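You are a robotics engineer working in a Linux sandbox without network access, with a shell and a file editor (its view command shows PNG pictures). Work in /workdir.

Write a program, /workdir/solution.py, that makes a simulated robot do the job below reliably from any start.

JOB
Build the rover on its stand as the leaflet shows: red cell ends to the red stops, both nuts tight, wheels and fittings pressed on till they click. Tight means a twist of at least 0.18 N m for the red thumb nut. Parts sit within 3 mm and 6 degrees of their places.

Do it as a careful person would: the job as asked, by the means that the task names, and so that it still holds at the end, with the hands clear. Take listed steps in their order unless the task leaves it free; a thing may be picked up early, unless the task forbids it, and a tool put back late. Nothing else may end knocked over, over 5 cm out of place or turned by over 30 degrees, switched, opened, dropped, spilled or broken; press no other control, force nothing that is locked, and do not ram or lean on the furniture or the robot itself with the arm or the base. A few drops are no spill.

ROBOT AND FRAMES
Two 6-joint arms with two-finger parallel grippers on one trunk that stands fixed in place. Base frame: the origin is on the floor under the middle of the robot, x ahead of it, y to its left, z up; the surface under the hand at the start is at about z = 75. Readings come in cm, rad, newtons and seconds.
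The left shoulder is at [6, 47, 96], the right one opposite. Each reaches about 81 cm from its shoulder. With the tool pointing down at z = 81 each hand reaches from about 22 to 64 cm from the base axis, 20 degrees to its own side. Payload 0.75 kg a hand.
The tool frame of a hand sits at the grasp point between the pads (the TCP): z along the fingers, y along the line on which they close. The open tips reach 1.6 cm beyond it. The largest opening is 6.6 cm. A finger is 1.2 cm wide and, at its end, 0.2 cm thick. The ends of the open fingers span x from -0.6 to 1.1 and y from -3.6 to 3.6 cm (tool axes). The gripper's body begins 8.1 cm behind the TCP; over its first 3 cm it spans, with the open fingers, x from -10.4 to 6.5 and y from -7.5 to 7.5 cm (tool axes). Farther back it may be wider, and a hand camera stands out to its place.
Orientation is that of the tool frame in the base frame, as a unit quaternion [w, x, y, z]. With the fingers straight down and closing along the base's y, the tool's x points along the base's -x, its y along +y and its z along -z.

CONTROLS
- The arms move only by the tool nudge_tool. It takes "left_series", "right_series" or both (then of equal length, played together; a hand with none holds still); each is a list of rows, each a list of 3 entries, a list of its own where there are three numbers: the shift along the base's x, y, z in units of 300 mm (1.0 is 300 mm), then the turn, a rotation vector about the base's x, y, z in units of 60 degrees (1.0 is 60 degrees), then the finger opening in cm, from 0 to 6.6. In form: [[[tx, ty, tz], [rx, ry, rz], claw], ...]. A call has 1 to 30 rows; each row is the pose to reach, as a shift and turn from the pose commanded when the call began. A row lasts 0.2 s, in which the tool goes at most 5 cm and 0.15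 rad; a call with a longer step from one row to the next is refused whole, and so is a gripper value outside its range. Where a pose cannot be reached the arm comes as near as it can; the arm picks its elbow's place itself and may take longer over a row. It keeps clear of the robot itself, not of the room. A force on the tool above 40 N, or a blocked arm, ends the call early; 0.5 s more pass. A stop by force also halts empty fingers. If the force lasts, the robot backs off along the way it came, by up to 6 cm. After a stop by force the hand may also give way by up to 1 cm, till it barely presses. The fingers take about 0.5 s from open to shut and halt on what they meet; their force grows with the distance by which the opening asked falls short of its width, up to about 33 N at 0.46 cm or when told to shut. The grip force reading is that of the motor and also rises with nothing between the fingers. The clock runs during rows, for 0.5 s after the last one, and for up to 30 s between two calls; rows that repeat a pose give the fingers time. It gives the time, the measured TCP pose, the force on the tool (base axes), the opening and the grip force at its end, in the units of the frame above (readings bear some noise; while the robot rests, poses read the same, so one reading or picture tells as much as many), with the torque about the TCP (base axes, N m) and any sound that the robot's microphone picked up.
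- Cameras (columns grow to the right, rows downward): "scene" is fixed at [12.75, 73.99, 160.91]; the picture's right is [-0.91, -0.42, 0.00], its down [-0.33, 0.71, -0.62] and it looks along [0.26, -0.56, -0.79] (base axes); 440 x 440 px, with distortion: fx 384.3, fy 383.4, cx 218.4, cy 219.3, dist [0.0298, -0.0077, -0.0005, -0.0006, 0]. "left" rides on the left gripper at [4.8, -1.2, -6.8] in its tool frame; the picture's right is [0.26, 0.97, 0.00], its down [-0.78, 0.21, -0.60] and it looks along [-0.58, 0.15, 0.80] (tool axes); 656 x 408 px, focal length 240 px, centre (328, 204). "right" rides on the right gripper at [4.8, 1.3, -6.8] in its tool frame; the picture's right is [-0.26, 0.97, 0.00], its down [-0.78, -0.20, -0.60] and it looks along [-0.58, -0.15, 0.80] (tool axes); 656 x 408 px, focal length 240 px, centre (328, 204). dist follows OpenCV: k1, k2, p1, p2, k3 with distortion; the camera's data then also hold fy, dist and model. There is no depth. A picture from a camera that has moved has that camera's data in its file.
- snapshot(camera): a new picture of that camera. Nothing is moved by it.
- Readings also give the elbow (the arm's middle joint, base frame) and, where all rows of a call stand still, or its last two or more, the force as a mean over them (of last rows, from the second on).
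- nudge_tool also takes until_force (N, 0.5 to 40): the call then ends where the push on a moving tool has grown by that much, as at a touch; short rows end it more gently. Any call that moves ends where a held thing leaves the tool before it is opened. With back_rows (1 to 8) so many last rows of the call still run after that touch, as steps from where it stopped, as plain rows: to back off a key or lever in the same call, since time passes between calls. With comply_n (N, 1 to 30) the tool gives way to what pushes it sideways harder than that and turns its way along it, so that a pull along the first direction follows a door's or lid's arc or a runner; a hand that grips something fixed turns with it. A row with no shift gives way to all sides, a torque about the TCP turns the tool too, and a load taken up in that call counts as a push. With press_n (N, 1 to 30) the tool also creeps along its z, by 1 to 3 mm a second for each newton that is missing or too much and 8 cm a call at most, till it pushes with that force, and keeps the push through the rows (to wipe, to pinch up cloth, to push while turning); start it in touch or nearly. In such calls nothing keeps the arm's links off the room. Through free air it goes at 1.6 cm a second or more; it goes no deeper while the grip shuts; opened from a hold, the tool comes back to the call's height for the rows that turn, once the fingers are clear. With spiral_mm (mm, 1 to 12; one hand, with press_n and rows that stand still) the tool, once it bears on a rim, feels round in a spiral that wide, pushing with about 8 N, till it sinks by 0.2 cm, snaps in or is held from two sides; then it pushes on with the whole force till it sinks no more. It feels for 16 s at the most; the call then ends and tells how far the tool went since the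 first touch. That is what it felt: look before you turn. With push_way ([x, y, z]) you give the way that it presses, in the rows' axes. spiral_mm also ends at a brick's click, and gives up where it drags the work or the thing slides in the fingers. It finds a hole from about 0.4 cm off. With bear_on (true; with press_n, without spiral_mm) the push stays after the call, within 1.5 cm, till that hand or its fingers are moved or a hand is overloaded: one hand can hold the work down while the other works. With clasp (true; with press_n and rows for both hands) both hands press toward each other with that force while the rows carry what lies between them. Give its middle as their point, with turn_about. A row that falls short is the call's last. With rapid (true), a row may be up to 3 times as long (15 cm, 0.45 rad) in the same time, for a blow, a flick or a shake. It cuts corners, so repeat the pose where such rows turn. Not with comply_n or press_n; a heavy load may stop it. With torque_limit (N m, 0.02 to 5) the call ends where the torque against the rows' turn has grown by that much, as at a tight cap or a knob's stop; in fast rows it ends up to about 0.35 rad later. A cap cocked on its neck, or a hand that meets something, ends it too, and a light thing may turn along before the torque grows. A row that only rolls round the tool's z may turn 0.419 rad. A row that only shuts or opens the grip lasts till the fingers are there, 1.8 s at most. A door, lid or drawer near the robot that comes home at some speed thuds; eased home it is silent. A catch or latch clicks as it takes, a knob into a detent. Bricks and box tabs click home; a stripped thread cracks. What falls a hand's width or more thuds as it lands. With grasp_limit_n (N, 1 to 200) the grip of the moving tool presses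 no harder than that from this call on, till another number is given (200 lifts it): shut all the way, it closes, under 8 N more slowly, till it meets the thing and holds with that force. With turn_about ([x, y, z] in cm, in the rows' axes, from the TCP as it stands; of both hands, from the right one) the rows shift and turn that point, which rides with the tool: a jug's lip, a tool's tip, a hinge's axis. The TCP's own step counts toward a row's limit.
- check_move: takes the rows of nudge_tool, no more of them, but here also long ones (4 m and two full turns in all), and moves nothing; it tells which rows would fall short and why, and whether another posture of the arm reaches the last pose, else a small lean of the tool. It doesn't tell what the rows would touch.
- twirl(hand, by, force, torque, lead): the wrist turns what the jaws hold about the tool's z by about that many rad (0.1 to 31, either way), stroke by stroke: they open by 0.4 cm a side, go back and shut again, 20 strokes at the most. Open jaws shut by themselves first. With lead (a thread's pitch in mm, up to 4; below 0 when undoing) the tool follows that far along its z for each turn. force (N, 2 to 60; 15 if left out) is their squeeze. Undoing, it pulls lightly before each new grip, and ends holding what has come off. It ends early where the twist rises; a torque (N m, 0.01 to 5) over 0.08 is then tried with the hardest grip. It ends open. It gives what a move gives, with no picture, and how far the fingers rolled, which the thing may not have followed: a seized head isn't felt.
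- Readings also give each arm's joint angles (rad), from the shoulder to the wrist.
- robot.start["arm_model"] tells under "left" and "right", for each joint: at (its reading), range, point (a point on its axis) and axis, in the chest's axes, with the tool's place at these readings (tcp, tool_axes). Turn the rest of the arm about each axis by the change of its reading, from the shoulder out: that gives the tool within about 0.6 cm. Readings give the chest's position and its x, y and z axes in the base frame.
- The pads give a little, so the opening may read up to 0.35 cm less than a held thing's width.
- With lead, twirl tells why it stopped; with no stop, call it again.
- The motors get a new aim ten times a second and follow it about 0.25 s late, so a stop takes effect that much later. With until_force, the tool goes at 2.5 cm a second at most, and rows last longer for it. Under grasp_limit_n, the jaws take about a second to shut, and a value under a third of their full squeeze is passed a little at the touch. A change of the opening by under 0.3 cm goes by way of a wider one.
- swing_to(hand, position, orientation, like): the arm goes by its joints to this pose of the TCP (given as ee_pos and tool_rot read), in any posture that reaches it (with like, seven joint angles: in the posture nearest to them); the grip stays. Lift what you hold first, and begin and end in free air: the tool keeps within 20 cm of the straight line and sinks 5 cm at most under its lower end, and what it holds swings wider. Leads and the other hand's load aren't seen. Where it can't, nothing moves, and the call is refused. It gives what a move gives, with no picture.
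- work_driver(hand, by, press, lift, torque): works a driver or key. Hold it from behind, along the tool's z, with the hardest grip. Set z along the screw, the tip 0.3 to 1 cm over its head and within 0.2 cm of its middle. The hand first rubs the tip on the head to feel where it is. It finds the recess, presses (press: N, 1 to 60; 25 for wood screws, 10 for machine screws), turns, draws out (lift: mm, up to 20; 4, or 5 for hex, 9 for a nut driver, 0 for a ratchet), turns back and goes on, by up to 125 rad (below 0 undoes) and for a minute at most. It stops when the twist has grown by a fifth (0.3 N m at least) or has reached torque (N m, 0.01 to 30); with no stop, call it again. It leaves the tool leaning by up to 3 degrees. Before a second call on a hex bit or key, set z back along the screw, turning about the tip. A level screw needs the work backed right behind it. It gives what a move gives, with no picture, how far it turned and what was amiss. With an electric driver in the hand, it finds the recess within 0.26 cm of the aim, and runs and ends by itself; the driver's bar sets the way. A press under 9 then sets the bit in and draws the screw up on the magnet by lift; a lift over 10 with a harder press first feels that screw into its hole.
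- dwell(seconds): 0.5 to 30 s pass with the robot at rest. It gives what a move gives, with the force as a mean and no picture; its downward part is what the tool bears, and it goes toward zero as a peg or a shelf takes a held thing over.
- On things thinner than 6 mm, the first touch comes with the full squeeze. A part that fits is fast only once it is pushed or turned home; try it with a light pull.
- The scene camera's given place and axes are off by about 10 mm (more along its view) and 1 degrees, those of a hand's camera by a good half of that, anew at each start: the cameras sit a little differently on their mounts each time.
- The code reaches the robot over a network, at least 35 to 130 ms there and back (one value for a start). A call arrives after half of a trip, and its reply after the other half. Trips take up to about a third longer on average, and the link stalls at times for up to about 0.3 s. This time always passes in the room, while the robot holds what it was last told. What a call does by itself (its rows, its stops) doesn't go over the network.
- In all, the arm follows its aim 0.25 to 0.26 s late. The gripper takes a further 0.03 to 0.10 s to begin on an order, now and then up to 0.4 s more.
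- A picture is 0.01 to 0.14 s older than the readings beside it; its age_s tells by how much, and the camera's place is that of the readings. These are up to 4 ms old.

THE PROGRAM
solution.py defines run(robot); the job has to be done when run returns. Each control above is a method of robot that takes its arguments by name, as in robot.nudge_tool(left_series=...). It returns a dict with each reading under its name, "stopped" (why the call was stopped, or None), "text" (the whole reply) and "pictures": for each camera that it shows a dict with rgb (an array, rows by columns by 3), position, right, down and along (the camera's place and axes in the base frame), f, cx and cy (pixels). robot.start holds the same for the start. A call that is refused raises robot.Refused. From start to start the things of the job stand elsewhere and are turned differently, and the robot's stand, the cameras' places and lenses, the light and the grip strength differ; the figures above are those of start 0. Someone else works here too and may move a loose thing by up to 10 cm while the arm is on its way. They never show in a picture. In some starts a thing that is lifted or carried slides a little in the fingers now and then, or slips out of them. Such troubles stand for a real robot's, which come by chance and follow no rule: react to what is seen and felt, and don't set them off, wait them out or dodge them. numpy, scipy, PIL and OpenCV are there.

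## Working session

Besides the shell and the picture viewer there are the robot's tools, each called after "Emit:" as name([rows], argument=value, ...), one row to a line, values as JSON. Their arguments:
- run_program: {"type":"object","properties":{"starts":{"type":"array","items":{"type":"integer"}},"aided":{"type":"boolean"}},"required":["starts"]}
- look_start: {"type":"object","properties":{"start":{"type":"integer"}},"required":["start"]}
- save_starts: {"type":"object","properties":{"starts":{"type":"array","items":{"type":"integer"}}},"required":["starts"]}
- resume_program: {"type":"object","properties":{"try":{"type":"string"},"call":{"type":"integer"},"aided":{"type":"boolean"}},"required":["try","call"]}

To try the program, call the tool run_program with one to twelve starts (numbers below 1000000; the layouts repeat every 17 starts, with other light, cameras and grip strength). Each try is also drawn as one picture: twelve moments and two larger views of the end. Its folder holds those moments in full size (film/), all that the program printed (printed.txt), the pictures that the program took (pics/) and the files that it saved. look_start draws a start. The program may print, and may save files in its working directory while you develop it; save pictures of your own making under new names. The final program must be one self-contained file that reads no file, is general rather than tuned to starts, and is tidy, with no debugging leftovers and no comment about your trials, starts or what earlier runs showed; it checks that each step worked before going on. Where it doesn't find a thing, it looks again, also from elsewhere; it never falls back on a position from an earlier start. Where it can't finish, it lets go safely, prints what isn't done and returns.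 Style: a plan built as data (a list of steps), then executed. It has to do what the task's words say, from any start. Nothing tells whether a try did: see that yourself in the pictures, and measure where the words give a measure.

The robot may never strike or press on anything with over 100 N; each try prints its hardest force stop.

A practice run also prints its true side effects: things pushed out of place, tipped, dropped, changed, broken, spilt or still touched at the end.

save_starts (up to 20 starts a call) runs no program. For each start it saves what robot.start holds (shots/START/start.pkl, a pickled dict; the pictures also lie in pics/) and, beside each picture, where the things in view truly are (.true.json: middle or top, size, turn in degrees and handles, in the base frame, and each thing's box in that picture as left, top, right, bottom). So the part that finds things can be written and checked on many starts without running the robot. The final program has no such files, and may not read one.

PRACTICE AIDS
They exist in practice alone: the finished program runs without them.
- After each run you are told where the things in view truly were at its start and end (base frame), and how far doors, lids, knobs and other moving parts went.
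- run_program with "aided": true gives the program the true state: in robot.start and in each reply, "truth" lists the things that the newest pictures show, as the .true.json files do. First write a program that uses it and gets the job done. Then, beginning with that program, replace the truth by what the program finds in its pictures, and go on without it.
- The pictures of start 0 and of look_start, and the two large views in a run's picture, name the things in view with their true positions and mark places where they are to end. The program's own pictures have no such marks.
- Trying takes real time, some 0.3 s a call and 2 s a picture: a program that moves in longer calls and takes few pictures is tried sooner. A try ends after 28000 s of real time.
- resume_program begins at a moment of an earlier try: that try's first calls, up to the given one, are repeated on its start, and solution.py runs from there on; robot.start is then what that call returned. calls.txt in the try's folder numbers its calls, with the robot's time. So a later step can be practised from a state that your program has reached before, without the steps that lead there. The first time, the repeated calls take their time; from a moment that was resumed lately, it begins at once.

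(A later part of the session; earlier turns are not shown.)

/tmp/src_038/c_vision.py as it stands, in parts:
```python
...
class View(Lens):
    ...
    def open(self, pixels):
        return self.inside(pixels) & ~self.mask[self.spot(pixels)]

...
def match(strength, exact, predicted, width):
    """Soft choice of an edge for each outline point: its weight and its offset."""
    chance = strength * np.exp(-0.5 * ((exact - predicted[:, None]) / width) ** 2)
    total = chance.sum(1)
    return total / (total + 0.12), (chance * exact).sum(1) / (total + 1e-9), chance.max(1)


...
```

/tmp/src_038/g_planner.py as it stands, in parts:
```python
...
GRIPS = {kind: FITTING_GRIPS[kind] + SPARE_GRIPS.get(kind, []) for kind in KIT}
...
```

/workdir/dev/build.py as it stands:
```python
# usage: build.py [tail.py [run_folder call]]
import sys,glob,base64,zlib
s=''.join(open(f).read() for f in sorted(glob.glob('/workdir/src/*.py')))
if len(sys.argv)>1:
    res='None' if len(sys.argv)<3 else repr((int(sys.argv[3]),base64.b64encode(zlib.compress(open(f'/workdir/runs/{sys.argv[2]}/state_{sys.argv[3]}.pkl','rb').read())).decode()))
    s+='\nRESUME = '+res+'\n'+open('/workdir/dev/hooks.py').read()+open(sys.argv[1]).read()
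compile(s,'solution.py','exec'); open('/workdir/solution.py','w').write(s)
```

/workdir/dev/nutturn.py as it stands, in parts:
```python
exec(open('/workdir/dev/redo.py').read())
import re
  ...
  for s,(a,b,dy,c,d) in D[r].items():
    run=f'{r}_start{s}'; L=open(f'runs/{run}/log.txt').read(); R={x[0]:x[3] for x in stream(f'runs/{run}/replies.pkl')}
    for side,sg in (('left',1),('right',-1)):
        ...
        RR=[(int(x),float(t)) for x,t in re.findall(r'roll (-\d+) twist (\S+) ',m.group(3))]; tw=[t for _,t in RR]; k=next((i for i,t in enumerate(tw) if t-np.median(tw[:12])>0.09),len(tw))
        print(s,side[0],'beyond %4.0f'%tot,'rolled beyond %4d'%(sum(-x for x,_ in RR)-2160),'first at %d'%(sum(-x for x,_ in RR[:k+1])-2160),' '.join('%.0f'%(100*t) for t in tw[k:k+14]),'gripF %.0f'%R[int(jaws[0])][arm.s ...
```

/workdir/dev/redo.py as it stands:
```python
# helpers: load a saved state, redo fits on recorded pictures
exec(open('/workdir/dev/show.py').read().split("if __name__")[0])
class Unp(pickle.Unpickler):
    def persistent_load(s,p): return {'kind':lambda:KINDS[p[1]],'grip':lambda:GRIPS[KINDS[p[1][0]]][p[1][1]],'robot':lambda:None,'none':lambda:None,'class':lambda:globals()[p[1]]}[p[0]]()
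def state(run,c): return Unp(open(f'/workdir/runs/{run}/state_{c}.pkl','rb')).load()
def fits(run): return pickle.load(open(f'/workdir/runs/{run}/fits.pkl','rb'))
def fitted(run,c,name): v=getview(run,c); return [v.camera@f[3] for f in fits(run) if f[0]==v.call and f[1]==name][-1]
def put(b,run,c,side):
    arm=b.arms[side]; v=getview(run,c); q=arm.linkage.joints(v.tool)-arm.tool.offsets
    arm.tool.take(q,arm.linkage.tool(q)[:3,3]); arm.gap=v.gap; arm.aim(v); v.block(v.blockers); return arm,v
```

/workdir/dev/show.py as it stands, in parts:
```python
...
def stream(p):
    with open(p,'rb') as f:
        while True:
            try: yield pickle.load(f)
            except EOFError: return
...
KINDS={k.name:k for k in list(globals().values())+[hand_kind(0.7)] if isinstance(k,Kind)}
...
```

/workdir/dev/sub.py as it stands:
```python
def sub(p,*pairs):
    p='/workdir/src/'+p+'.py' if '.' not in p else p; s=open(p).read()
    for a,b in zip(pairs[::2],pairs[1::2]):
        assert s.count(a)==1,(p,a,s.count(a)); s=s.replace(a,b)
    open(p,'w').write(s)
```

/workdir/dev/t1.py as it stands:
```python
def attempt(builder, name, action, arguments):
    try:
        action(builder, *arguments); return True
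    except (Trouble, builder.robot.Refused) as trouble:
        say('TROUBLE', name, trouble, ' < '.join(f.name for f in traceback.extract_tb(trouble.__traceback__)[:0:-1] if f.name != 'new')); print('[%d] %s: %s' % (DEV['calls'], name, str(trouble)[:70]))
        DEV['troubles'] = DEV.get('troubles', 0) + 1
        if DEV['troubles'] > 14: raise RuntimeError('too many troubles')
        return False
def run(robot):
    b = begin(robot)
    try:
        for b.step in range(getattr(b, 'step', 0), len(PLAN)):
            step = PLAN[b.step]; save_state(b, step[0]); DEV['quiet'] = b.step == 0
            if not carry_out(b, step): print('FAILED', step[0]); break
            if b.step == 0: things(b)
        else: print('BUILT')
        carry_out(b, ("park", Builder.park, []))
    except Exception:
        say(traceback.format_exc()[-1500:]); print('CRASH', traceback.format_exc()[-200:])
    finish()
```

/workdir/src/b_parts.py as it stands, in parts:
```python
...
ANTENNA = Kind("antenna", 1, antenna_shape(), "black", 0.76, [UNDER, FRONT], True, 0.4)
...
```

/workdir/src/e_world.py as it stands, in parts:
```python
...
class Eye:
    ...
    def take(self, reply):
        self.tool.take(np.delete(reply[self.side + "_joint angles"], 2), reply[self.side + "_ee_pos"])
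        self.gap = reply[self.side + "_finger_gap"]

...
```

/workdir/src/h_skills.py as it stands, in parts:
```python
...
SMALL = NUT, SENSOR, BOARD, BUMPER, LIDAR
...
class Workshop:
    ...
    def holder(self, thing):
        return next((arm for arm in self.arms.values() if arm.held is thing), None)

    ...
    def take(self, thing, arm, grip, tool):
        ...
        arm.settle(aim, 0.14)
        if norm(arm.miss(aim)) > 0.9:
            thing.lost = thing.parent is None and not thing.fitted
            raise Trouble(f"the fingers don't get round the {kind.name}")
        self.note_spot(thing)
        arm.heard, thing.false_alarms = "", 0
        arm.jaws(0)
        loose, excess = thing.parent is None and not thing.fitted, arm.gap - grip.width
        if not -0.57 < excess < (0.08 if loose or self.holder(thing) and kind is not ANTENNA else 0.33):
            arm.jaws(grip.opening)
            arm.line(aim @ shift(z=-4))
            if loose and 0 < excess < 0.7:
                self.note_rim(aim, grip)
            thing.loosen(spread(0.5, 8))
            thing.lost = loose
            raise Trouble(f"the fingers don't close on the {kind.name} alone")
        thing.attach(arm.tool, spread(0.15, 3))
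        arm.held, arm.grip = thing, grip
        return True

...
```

```bash
cd /workdir; awk -F'[][ ]' '$2>=690 && $2<=780' runs/038_start104/log.txt | cut -c1-150 | grep -v "see \(deck\)" | head -120; grep "route board" runs/038_start104/log.txt
```

```text
[690 1084s]   bore [-0.25  0.15 -0.42] [0.4 0.6 0. ] F [-3.1  1.4  3. ] gap 4.38
[691 1084s]   see sensor True q1.53 sh1.00 n136 d [-0.01  0.01  0.01] [-0.2 -0.1 -0.1]
[691 1084s]   misfit 0.49 0.16 0.8 off seat [ 0.09 -0.1   0.49] [-0.6 -0.4 -0.1]
[692 1086s]   bore [-0.2   0.15 -0.32] [0.3 0.3 0.3] F [-2.2  2.8  1. ] gap 4.38
[693 1086s]   see sensor True q1.37 sh1.00 n138 d [0.   0.01 0.01] [-0.1  0.1 -0.1]
[693 1086s]   misfit 0.26 0.09 0.6 off seat [ 0.01 -0.07  0.26] [-0.5 -0.3 -0.1]
[694 1087s]   bore [-0.18  0.15 -0.24] [0.3 0.3 0.4] F [-0.8  1.1  1.4] gap 4.38
[695 1088s]   bore [-0.19  0.15 -0.31] [0.2 0.5 0.3] F [0.2 0.9 2.9] gap 4.38
[696 1089s]    ! nudge_tool None ['heard: snap']
[696 1089s]   bore [-0.21  0.14 -0.34] [0.3 0.5 0.2] F [0.5 0.5 4.2] gap 4.38
[697 1091s]   bore [-0.05  0.01 -0.39] [ 0.1  0.7 -0.1] F [-6.4  3.1  7.2] gap 4.38
[698 1092s]   jaws left (5.4,) gap 5.38
[698 1092s] press_home True
[698 1092s] enter True
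[699 1093s]   jaws left (5.4,) gap 5.38
[701 1094s]   see sensor True q1.51 sh1.00 n100 d [-0.24 -0.08 -0.1 ] [-0.2 -1.4  0. ]
[701 1094s]   misfit -0.09 0.12 0.6 off seat [ 0.09 -0.07 -0.09] [-0.6  0.2 -0.1]
[701 1094s] SEATED sensor True off seat [ 0.09 -0.07 -0.09] [-0.6  0.2 -0.1]
[701 1094s] STATE fit the board rss 199 MB
[701 1094s] route board [34.81  7.05 76.09] left grip 0 lean 1 relay None
[703 1098s]   see board None q0.60 sh1.00 n243 d [0. 0. 0.] [0. 0. 0.]
[703 1098s] relocate board False [34.81  7.05 76.09]
[703 1098s]   see board True q0.60 sh1.00 n243 d [ 0.05 -0.04  0.03] [0.1 0.1 0. ]
[705 1100s]   see board True q0.93 sh1.00 n317 d [ 0.07 -0.02  0.01] [0.2 0.5 0.1]
[706 1101s]   settled [ 0.06 -0.08 -0.08] [-0.1  0.1  0.1] F [-0.8  1.3  1.1]
[709 1104s]   settled [-0.02 -0.    0.03] [-0.  -0.1 -0.2] F [ 2.9 -2.  -2.5]
[710 1110s]   jaws left (0,) gap 4.82
[712 1117s]    ! nudge_tool None ['heard: thud']
[714 1119s]   see board True q0.82 sh1.00 n364 d [-0.61 -0.31  0.14] [ 11.6 -25.6   4. ]
[716 1122s]   see board True q0.96 sh1.00 n367 d [-0.02 -0.01  0.01] [ 0.5 -0.7  0.1]
[718 1123s]   see board True q0.91 sh1.00 n366 d [-0. -0.  0.] [ 0.1 -0.   0. ]
[719 1124s]   settled [ 0.   -0.01 -0.01] [-0.2 -0.  -0.2] F [ 5.5 -2.9 -1.2]
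[719 1124s]   misfit 0.86 0.01 0.2 off seat [-0.    0.    0.86] [0.2 0.  0.2]
[720 1125s]   bore [ 0.04 -0.   -0.02] [0.  0.  0.1] F [-2.   1.5  0.3] gap 4.59
[721 1125s]   see board True q0.95 sh1.00 n367 d [-0. -0.  0.] [-0.  -0.1 -0. ]
[721 1125s]   misfit 0.36 0.04 0.2 off seat [ 0.02 -0.03  0.36] [ 0.  -0.2 -0. ]
[722 1127s]   bore [ 0.04  0.01 -0.37] [0.  0.  0.1] F [ 0.7 -0.2  4.7] gap 4.59
[723 1128s]   bore [ 0.04  0.01 -0.48] [0.  0.  0.1] F [-2.9  3.2  5.8] gap 4.59
[724 1129s]   bore [ 0.04  0.01 -0.58] [ 0.1 -0.   0. ] F [ 1.4 -0.2 10.3] gap 4.59
[725 1130s]   bore [ 0.04  0.01 -0.69] [ 0.1 -0.  -0.1] F [-0.6  1.  11.5] gap 4.59
[726 1132s]   bore [ 0.03  0.01 -0.81] [ 0.2 -0.1  0. ] F [-0.3  1.  11.7] gap 4.59
[727 1134s]   bore [ 0.03  0.01 -0.93] [ 0.2 -0.1  0. ] F [-0.6  0.7 12.3] gap 4.59
[728 1135s]   bore [ 0.01 -0.01 -1.  ] [0.4 0.1 0. ] F [ 1.4 -0.2 15.6] gap 4.53
[729 1137s]   bore [ 0.01  0.   -1.13] [ 0.4 -0.1  0. ] F [-6.7  5.6 12.8] gap 4.53
[730 1138s]   bore [ 0.    0.01 -1.23] [ 0.5  0.1 -0. ] F [ 0.6  1.2 16.2] gap 4.53
[731 1140s]   bore [ 0.    0.01 -1.35] [ 0.5  0.1 -0.1] F [-4.5  4.1 15.5] gap 4.53
[732 1142s]   bore [-0.01  0.02 -1.46] [ 0.5 -0.  -0.1] F [-3.4  4.5 17.1] gap 4.53
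[733 1144s]   bore [-0.02  0.02 -1.57] [ 0.7  0.3 -0.1] F [ 0.1  2.6 20.1] gap 4.53
[734 1146s]   bore [-0.03  0.02 -1.69] [ 0.5 -0.1 -0.1] F [-9.1  7.8 20.6] gap 4.53
[734 1146s] press_home False
[734 1146s] enter False
[734 1146s]   misfit 0.15 0.04 0.5 off seat [ 0.04 -0.01  0.15] [-0.5  0.1  0.1]
[736 1147s]   see board True q0.93 sh1.00 n364 d [ 0. -0. -0.] [ 0.1 -0.  -0. ]
[738 1149s]   see board True q0.95 sh1.00 n366 d [0. 0. 0.] [-0.   0.1 -0. ]
[740 1151s]   settled [ 0.04 -0.03  0.09] [-0.1 -0.1 -0.1] F [-0.8  0.2  1.1]
[740 1151s]   misfit 0.76 0.05 0.2 off seat [-0.04  0.03  0.76] [0.1 0.1 0.1]
[741 1152s]   bore [ 0.04 -0.05 -0.14] [-0.   0.2 -0.2] F [ 0.8 -0.6  0.8] gap 4.58
[742 1152s]   see board True q0.96 sh1.00 n365 d [-0. -0. -0.] [-0.  -0.1  0. ]
[742 1152s]   misfit 0.37 0.02 0.4 off seat [0.02 0.01 0.37] [ 0.1 -0.3  0.1]
[743 1154s]   bore [ 0.02  0.02 -0.36] [ 0.2  0.2 -0.1] F [-1.6  1.4  4.1] gap 4.58
[744 1155s]   bore [ 0.02  0.03 -0.48] [ 0.2  0.2 -0.1] F [-2.5  0.7  6. ] gap 4.57
[745 1156s]   bore [ 0.01  0.03 -0.59] [ 0.2  0.2 -0.1] F [-0.9  1.6  7.3] gap 4.57
[746 1157s]   bore [ 0.01  0.03 -0.7 ] [ 0.2  0.2 -0.1] F [-0.7  0.8  8.9] gap 4.57
[747 1159s]   bore [ 0.01  0.02 -0.79] [ 0.4  0.4 -0.1] F [-1.2  0.9 12.1] gap 4.57
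[748 1160s]   bore [-0.    0.02 -0.91] [ 0.4  0.2 -0.1] F [-5.7  5.8 11.4] gap 4.57
[749 1162s]   bore [-0.01  0.03 -1.03] [ 0.3  0.2 -0.1] F [-4.9  4.7 12.2] gap 4.57
[750 1164s]   bore [-0.02  0.03 -1.15] [ 0.3  0.1 -0.1] F [-2.2  2.2 17. ] gap 4.57
[751 1165s]   bore [-0.01  0.03 -1.26] [ 0.3  0.2 -0.1] F [-3.4  3.9 15.5] gap 4.57
[752 1167s]   bore [-0.02  0.04 -1.34] [ 0.5  0.4 -0.1] F [-0.4  1.4 16.6] gap 4.57
[753 1169s]   bore [-0.03  0.05 -1.46] [ 0.4  0.2 -0.1] F [-6.1  6.3 19.7] gap 4.57
[754 1171s]   bore [-0.03  0.04 -1.56] [ 0.6  0.5 -0.1] F [-3.1  4.3 19.8] gap 4.57
[755 1173s]   bore [-0.04  0.05 -1.69] [ 0.6  0.2 -0. ] F [-6.3  6.6 18.7] gap 4.57
[755 1173s] press_home False
[755 1173s] enter False
[755 1173s]   misfit 0.15 0.08 0.7 off seat [ 0.05 -0.04  0.15] [-0.6 -0.2  0. ]
[757 1174s]   see board True q0.93 sh1.00 n364 d [0.   0.   0.01] [ 0.1  0.2 -0. ]
[759 1176s]   see board True q0.95 sh1.00 n364 d [-0.  0.  0.] [-0.1 -0.  -0. ]
[759 1176s]   settled [-0.01  0.   -0.09] [-0.1  0.1  0.1] F [-1.3  0.8  0.8]
[759 1176s]   misfit 0.94 0.01 0.2 off seat [ 0.01 -0.    0.94] [ 0.1 -0.1 -0.1]
[760 1177s]   bore [-0.04  0.06 -0.11] [0.  0.2 0.1] F [-1.4  0.8  1.5] gap 4.57
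[761 1177s]   see board True q0.96 sh1.00 n363 d [-0.  0. -0.] [ 0.  -0.1  0. ]
[761 1177s]   misfit 0.51 0.10 0.4 off seat [ 0.07 -0.07  0.51] [ 0.  -0.4 -0.1]
[762 1179s]   bore [ 0.    0.01 -0.26] [-0.   0.1  0.2] F [-1.4 -0.3  3.3] gap 4.57
[763 1179s]   see board True q0.95 sh1.00 n365 d [-0. -0. -0.] [ 0.1 -0.   0. ]
[763 1179s]   misfit 0.24 0.05 0.3 off seat [ 0.03 -0.03  0.24] [ 0.  -0.2 -0.2]
[764 1180s]   bore [ 0.01  0.   -0.35] [-0.   0.1  0.2] F [-2.9  1.2  4.2] gap 4.57
[765 1181s]   bore [ 0.01 -0.   -0.45] [0.1 0.1 0.1] F [-1.3  2.2  6.3] gap 4.57
[766 1182s]   bore [ 0.01  0.   -0.59] [ 0.1 -0.   0.1] F [-1.5  2.2  6.2] gap 4.57
[767 1184s]   bore [ 0.01  0.01 -0.69] [0.2 0.1 0. ] F [-3.2  3.4  7.3] gap 4.57
[768 1185s]   bore [ 0.    0.01 -0.8 ] [0.2 0.1 0. ] F [-0.1  0.9  9.9] gap 4.57
[769 1187s]   bore [ 0.    0.01 -0.92] [0.2 0.1 0. ] F [-0.8  0.8 10.4] gap 4.57
[770 1188s]   bore [ 0.01 -0.   -1.01] [0.3 0.1 0.1] F [ 0.5  0.  14.3] gap 4.57
[771 1190s]   bore [ 0.01  0.   -1.13] [0.5 0.1 0.2] F [-3.8  3.7 12.5] gap 4.57
[772 1192s]   bore [ 0.    0.01 -1.24] [0.5 0.1 0.2] F [-0.4  2.7 16.6] gap 4.57
[773 1194s]   bore [ 0.    0.02 -1.36] [0.5 0.  0. ] F [-0.5  1.4 17. ] gap 4.57
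[774 1195s]   bore [ 0.    0.02 -1.48] [0.5 0.  0. ] F [-3.9  3.9 15.8] gap 4.57
[775 1197s]   bore [-0.    0.02 -1.59] [0.6 0.1 0. ] F [-0.6  2.8 18.7] gap 4.57
[776 1199s]   bore [ 0.    0.04 -1.7 ] [ 0.7  0.1 -0. ] F [-0.1  3.1 19. ] gap 4.57
[776 1199s] press_home False
[776 1199s] enter False
[776 1199s]   misfit 0.16 0.04 0.7 off seat [ 0.01 -0.03  0.16] [-0.7 -0.1  0. ]
[778 1201s]   see board True q0.97 sh1.00 n364 d [ 0.01 -0.   -0.01] [ 0.1  0.  -0.1]
[780 1202s]   see board True q0.97 sh1.00 n363 d [-0.01  0.01  0.01] [-0.2  0.  -0. ]
[701 1094s] route board [34.81  7.05 76.09] left grip 0 lean 1 relay None
[923 1393s] route board [31.53  7.12 76.3 ] left grip 1 lean 1 relay None
```

```bash
cd /workdir; timeout 60 python dev/show.py 038_start104 703. 705. 714. 920.; grep -h "thud" runs/03[78]_*/log.txt | wc -l; grep -l "thud" runs/03[78]_*/log.txt; grep "route" runs/038_start104/log.txt | cut -c1-140 | tail -22; grep thud runs/038_start104/log.txt
```

```text
2
runs/038_start104/log.txt
runs/038_start108/log.txt
[701 1094s] route board [34.81  7.05 76.09] left grip 0 lean 1 relay None
[923 1393s] route board [31.53  7.12 76.3 ] left grip 1 lean 1 relay None
[954 1434s] route antenna [ 34.84 -21.07  79.65] right grip 22 lean 55 relay None
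[970 1472s] route antenna [ 49.1  -15.2   75.59] right grip 27 lean 14 relay [42.69 -6.03 76.05]
[989 1496s] route antenna [42.71 -1.62 76.09] left grip 14 lean 35 relay None
[1021 1536s] route lidar [ 41.82 -26.87  77.04] right grip 3 lean 14 relay [42.6   0.23 75.45]
[1037 1562s] route lidar [42.64  0.34 77.43] left grip 2 lean 15 relay None
[1071 1603s] route wheel [55.05  0.9  78.2 ] left grip 34 lean 43 relay None
[1074 1613s] route wheel [62.97 -8.64 78.4 ] right grip 30 lean 32 relay [42.63 -2.07 78.38]
[1078 1626s] route wheel [62.47 -7.82 78.35] right grip 31 lean 29 relay [42.63 -2.07 78.38]
[1093 1648s] route wheel [42.86 -0.26 78.47] left grip 3 lean 15 relay None
[1132 1702s] route wheel [55.04 -5.87 78.19] right grip 2 lean 26 relay [42.57  2.54 78.38]
[1139 1723s] route wheel [46.2   4.92 77.24] left grip 18 lean 16 relay [ 42.66 -11.29  78.38]
[1162 1758s] route wheel [ 41.92 -10.75  79.78] left grip 10 lean 34 relay None
[1164 1761s] route wheel [ 44.5  -12.57  77.2 ] right grip 11 lean 40 relay [42.57  2.54 78.38]
[1192 1807s] route wheel [42.62  1.01 78.66] left grip 1 lean 14 relay None
[1251 1888s] route wheel [ 55.03 -12.61  78.25] right grip 1 lean 22 relay [42.63 -2.07 78.38]
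[1258 1906s] route wheel [41.6  -1.72 77.33] left grip 11 lean 39 relay None
[1299 1964s] route wheel [ 55.02 -19.33  78.21] right grip 10 lean 23 relay None
[1328 2019s] TROUBLE fit the rear right wheel no grip takes the wheel to its place route < fetch < bring < mount
[1334 2030s] TROUBLE fit the rear right wheel no grip takes the wheel to its place route < fetch < bring < mount
[1340 2044s] route wheel [59.63 12.96 77.63] left grip 30 lean 42 relay None
[712 1117s]    ! nudge_tool None ['heard: thud']
```

View /workdir/v.png

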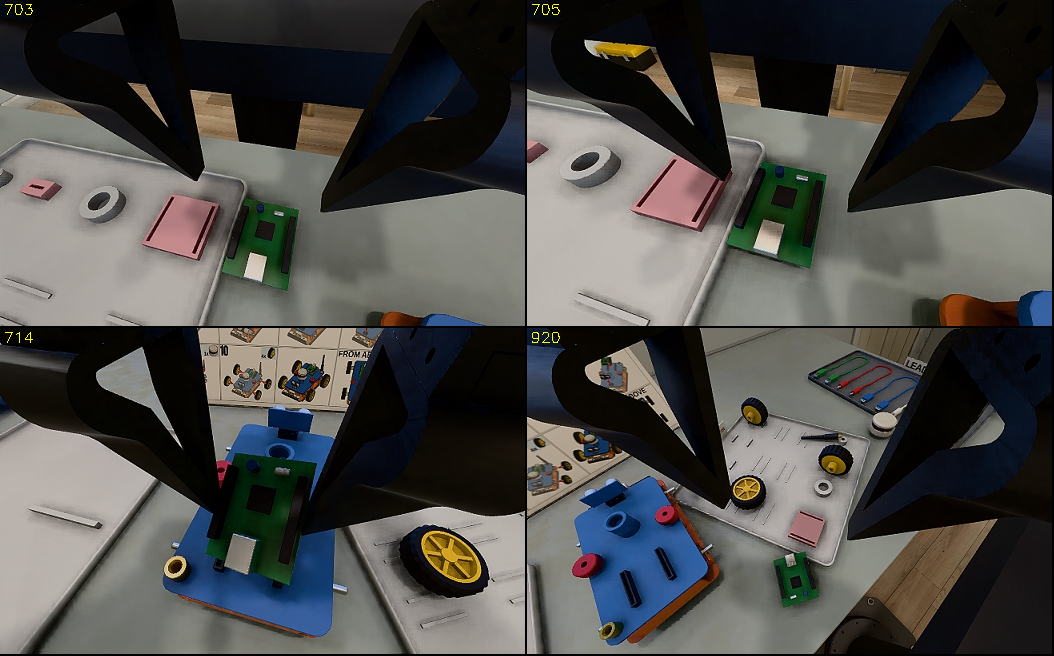

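```bash
cd /workdir; cat > /tmp/q5.py <<'E'
import sys; sys.argv=['x']; __name__='m'
exec(open('/workdir/dev/redo.py').read())
import re,collections
S=collections.defaultdict(list)
for f in sorted(glob.glob('/workdir/runs/03[5-8]_*/log.txt')):
    R={r[0]:r for r in stream(f.replace('log.txt','replies.pkl'))}; cur=None
    for l in open(f):
        m=re.match(r'\[(\d+) .*route (\w+) .* (left|right) grip (\d+)',l)
        if m: cur=m.group(2),m.group(3),int(m.group(4)); continue
        m=re.match(r'\[(\d+) .*jaws (left|right) \(0,\) gap (\S+)',l)
        if m and cur and cur[1]==m.group(2):
            c=int(m.group(1)); G=GRIPS[KINDS[cur[0]]]
            if cur[2]<len(G):
                w=G[cur[2]].width; g=[R[k][3].get(cur[1]+'_finger_gap') for k in range(c,c+5) if k in R]; g=[x for x in g if x is not None]
                S[cur[0],w].append((round(g[0]-w,2),round(g[min(2,len(g)-1)]-w,2),f.split('/')[3][4:],c,R[c][3].get(cur[1]+'_grasp_force')))
            cur=None
for k,v in sorted(S.items()):
    a=np.array([x[0] for x in v]); print(k,len(v),np.percentile(a,[0,10,50,90,100]),[x for x in sorted(v)[::-1][:4] if x[0]>np.median(a)+0.08])
E
timeout 250 python /tmp/q5.py; grep -B3 -A3 thud runs/038_start108/log.txt | cut -c1-150
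```

```text
('antenna', 0.7) 10 [-0.14 -0.12 -0.11 -0.07 -0.06] []
('antenna', 0.75) 1 [-0.1 -0.1 -0.1 -0.1 -0.1] []
('antenna', 1.2) 20 [-0.14 -0.11 -0.1  -0.06 -0.06] []
('board', 4.8) 31 [-0.16 -0.14 -0.11 -0.05  0.21] [(0.21, 1.2, 'start53', 675, 30.2), (0.13, -4.8, 'start20', 44, 32.9), (0.02, -0.21, 'start104', 710, 32.8)]
('board', 6.0) 3 [-0.13 -0.12 -0.09 -0.09 -0.09] []
('bumper', 2.23) 1 [-2. -2. -2. -2. -2.] []
('bumper', 3.16) 26 [-0.1  -0.1  -0.07 -0.05 -0.05] []
('cell', 1.8) 95 [-0.15 -0.12 -0.09 -0.06  0.07] [(0.07, -0.09, 'start102', 290, 32.0)]
('chassis', 3.3) 29 [-0.04 -0.04 -0.02  0.    0.01] []
('deck', 2.56) 24 [-0.08 -0.07 -0.05 -0.03 -0.02] []
('lidar', 4.76) 37 [-0.18 -0.17 -0.12 -0.08  0.62] [(0.62, 1.25, 'start22', 78, 28.9), (0.17, 1.18, 'start89', 753, 27.9)]
('motor', 2.44) 135 [-2.42 -0.07 -0.05 -0.03  0.  ] []
('motor', 2.46) 1 [-0.1 -0.1 -0.1 -0.1 -0.1] []
('nut', 2.55) 46 [-0.13 -0.11 -0.09 -0.05 -0.04] []
('sensor', 1.7) 4 [-1.7  -1.27 -0.26  0.54  0.87] [(0.87, 1.21, 'start23', 91, 32.8)]
('sensor', 2.1) 16 [-0.13 -0.13 -0.11 -0.09 -0.08] []
('sensor', 4.45) 2 [-2.61 -2.59 -2.52 -2.46 -2.44] [(-2.44, -2.44, 'start77', 30, 33.3)]
('sensor', 4.5) 28 [-0.15 -0.13 -0.11 -0.09 -0.06] []
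('sensor', 4.9) 2 [-0.06 -0.06 -0.06 -0.06 -0.06] []
('stand', 5.15) 8 [0.   0.   0.01 0.03 0.04] []
('wheel', 2.2) 16 [-0.14 -0.12 -0.1  -0.08 -0.08] []
('wheel', 5.88) 103 [-0.09 -0.05 -0.03 -0.01  0.02] []
[335 544s]   settled [-0.03 -0.11  0.02] [-0.3  0.   0.1] F [-3.3  3.4  0.7]
[336 546s]   settled [-0.02 -0.01  0.05] [ 0.1 -0.1 -0. ] F [-3.2  3.4  1.5]
[337 546s]   jaws left (0,) gap 2.36
[339 551s]    ! nudge_tool stopped in row 9 (left hand): the held thing left the tool; the commanded pose is now the measured one ['heard: thud', 'sto
[339 551s] TROUBLE fit the rear right motor the left arm stopped: stopped in row 9 (left hand): the held thing left the tool; the commanded pose is no
[340 552s] TROUBLE regroup the motor slipped out check_grip < regroup
[342 553s]   jaws left (3.34,) gap 3.29
```

```bash
cd /workdir; cat > /tmp/e3.py <<'E'
exec(open('/workdir/dev/sub.py').read())
sub('h_skills', '''        if not -0.57 < excess < (0.08 if loose or self.holder(thing) and kind is not ANTENNA else 0.33):
''', '''        most = -0.01 if loose and kind in SMALL else 0.08 if loose or self.holder(thing) and kind is not ANTENNA else 0.33
        if not -0.57 < excess < most:
''')
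sub('h_skills', "if loose and 0 < excess < 0.7:", "if loose and most <= excess < 0.7:")
E
python /tmp/e3.py; python dev/build.py dev/t1.py; timeout 280 python dev/stub.py 40 2>&1 | tail -3; rm -rf /tmp/src_039; cp -r src /tmp/src_039
```

```text
BUILT
40 sim 1289s pics 237 cpu 148s
```

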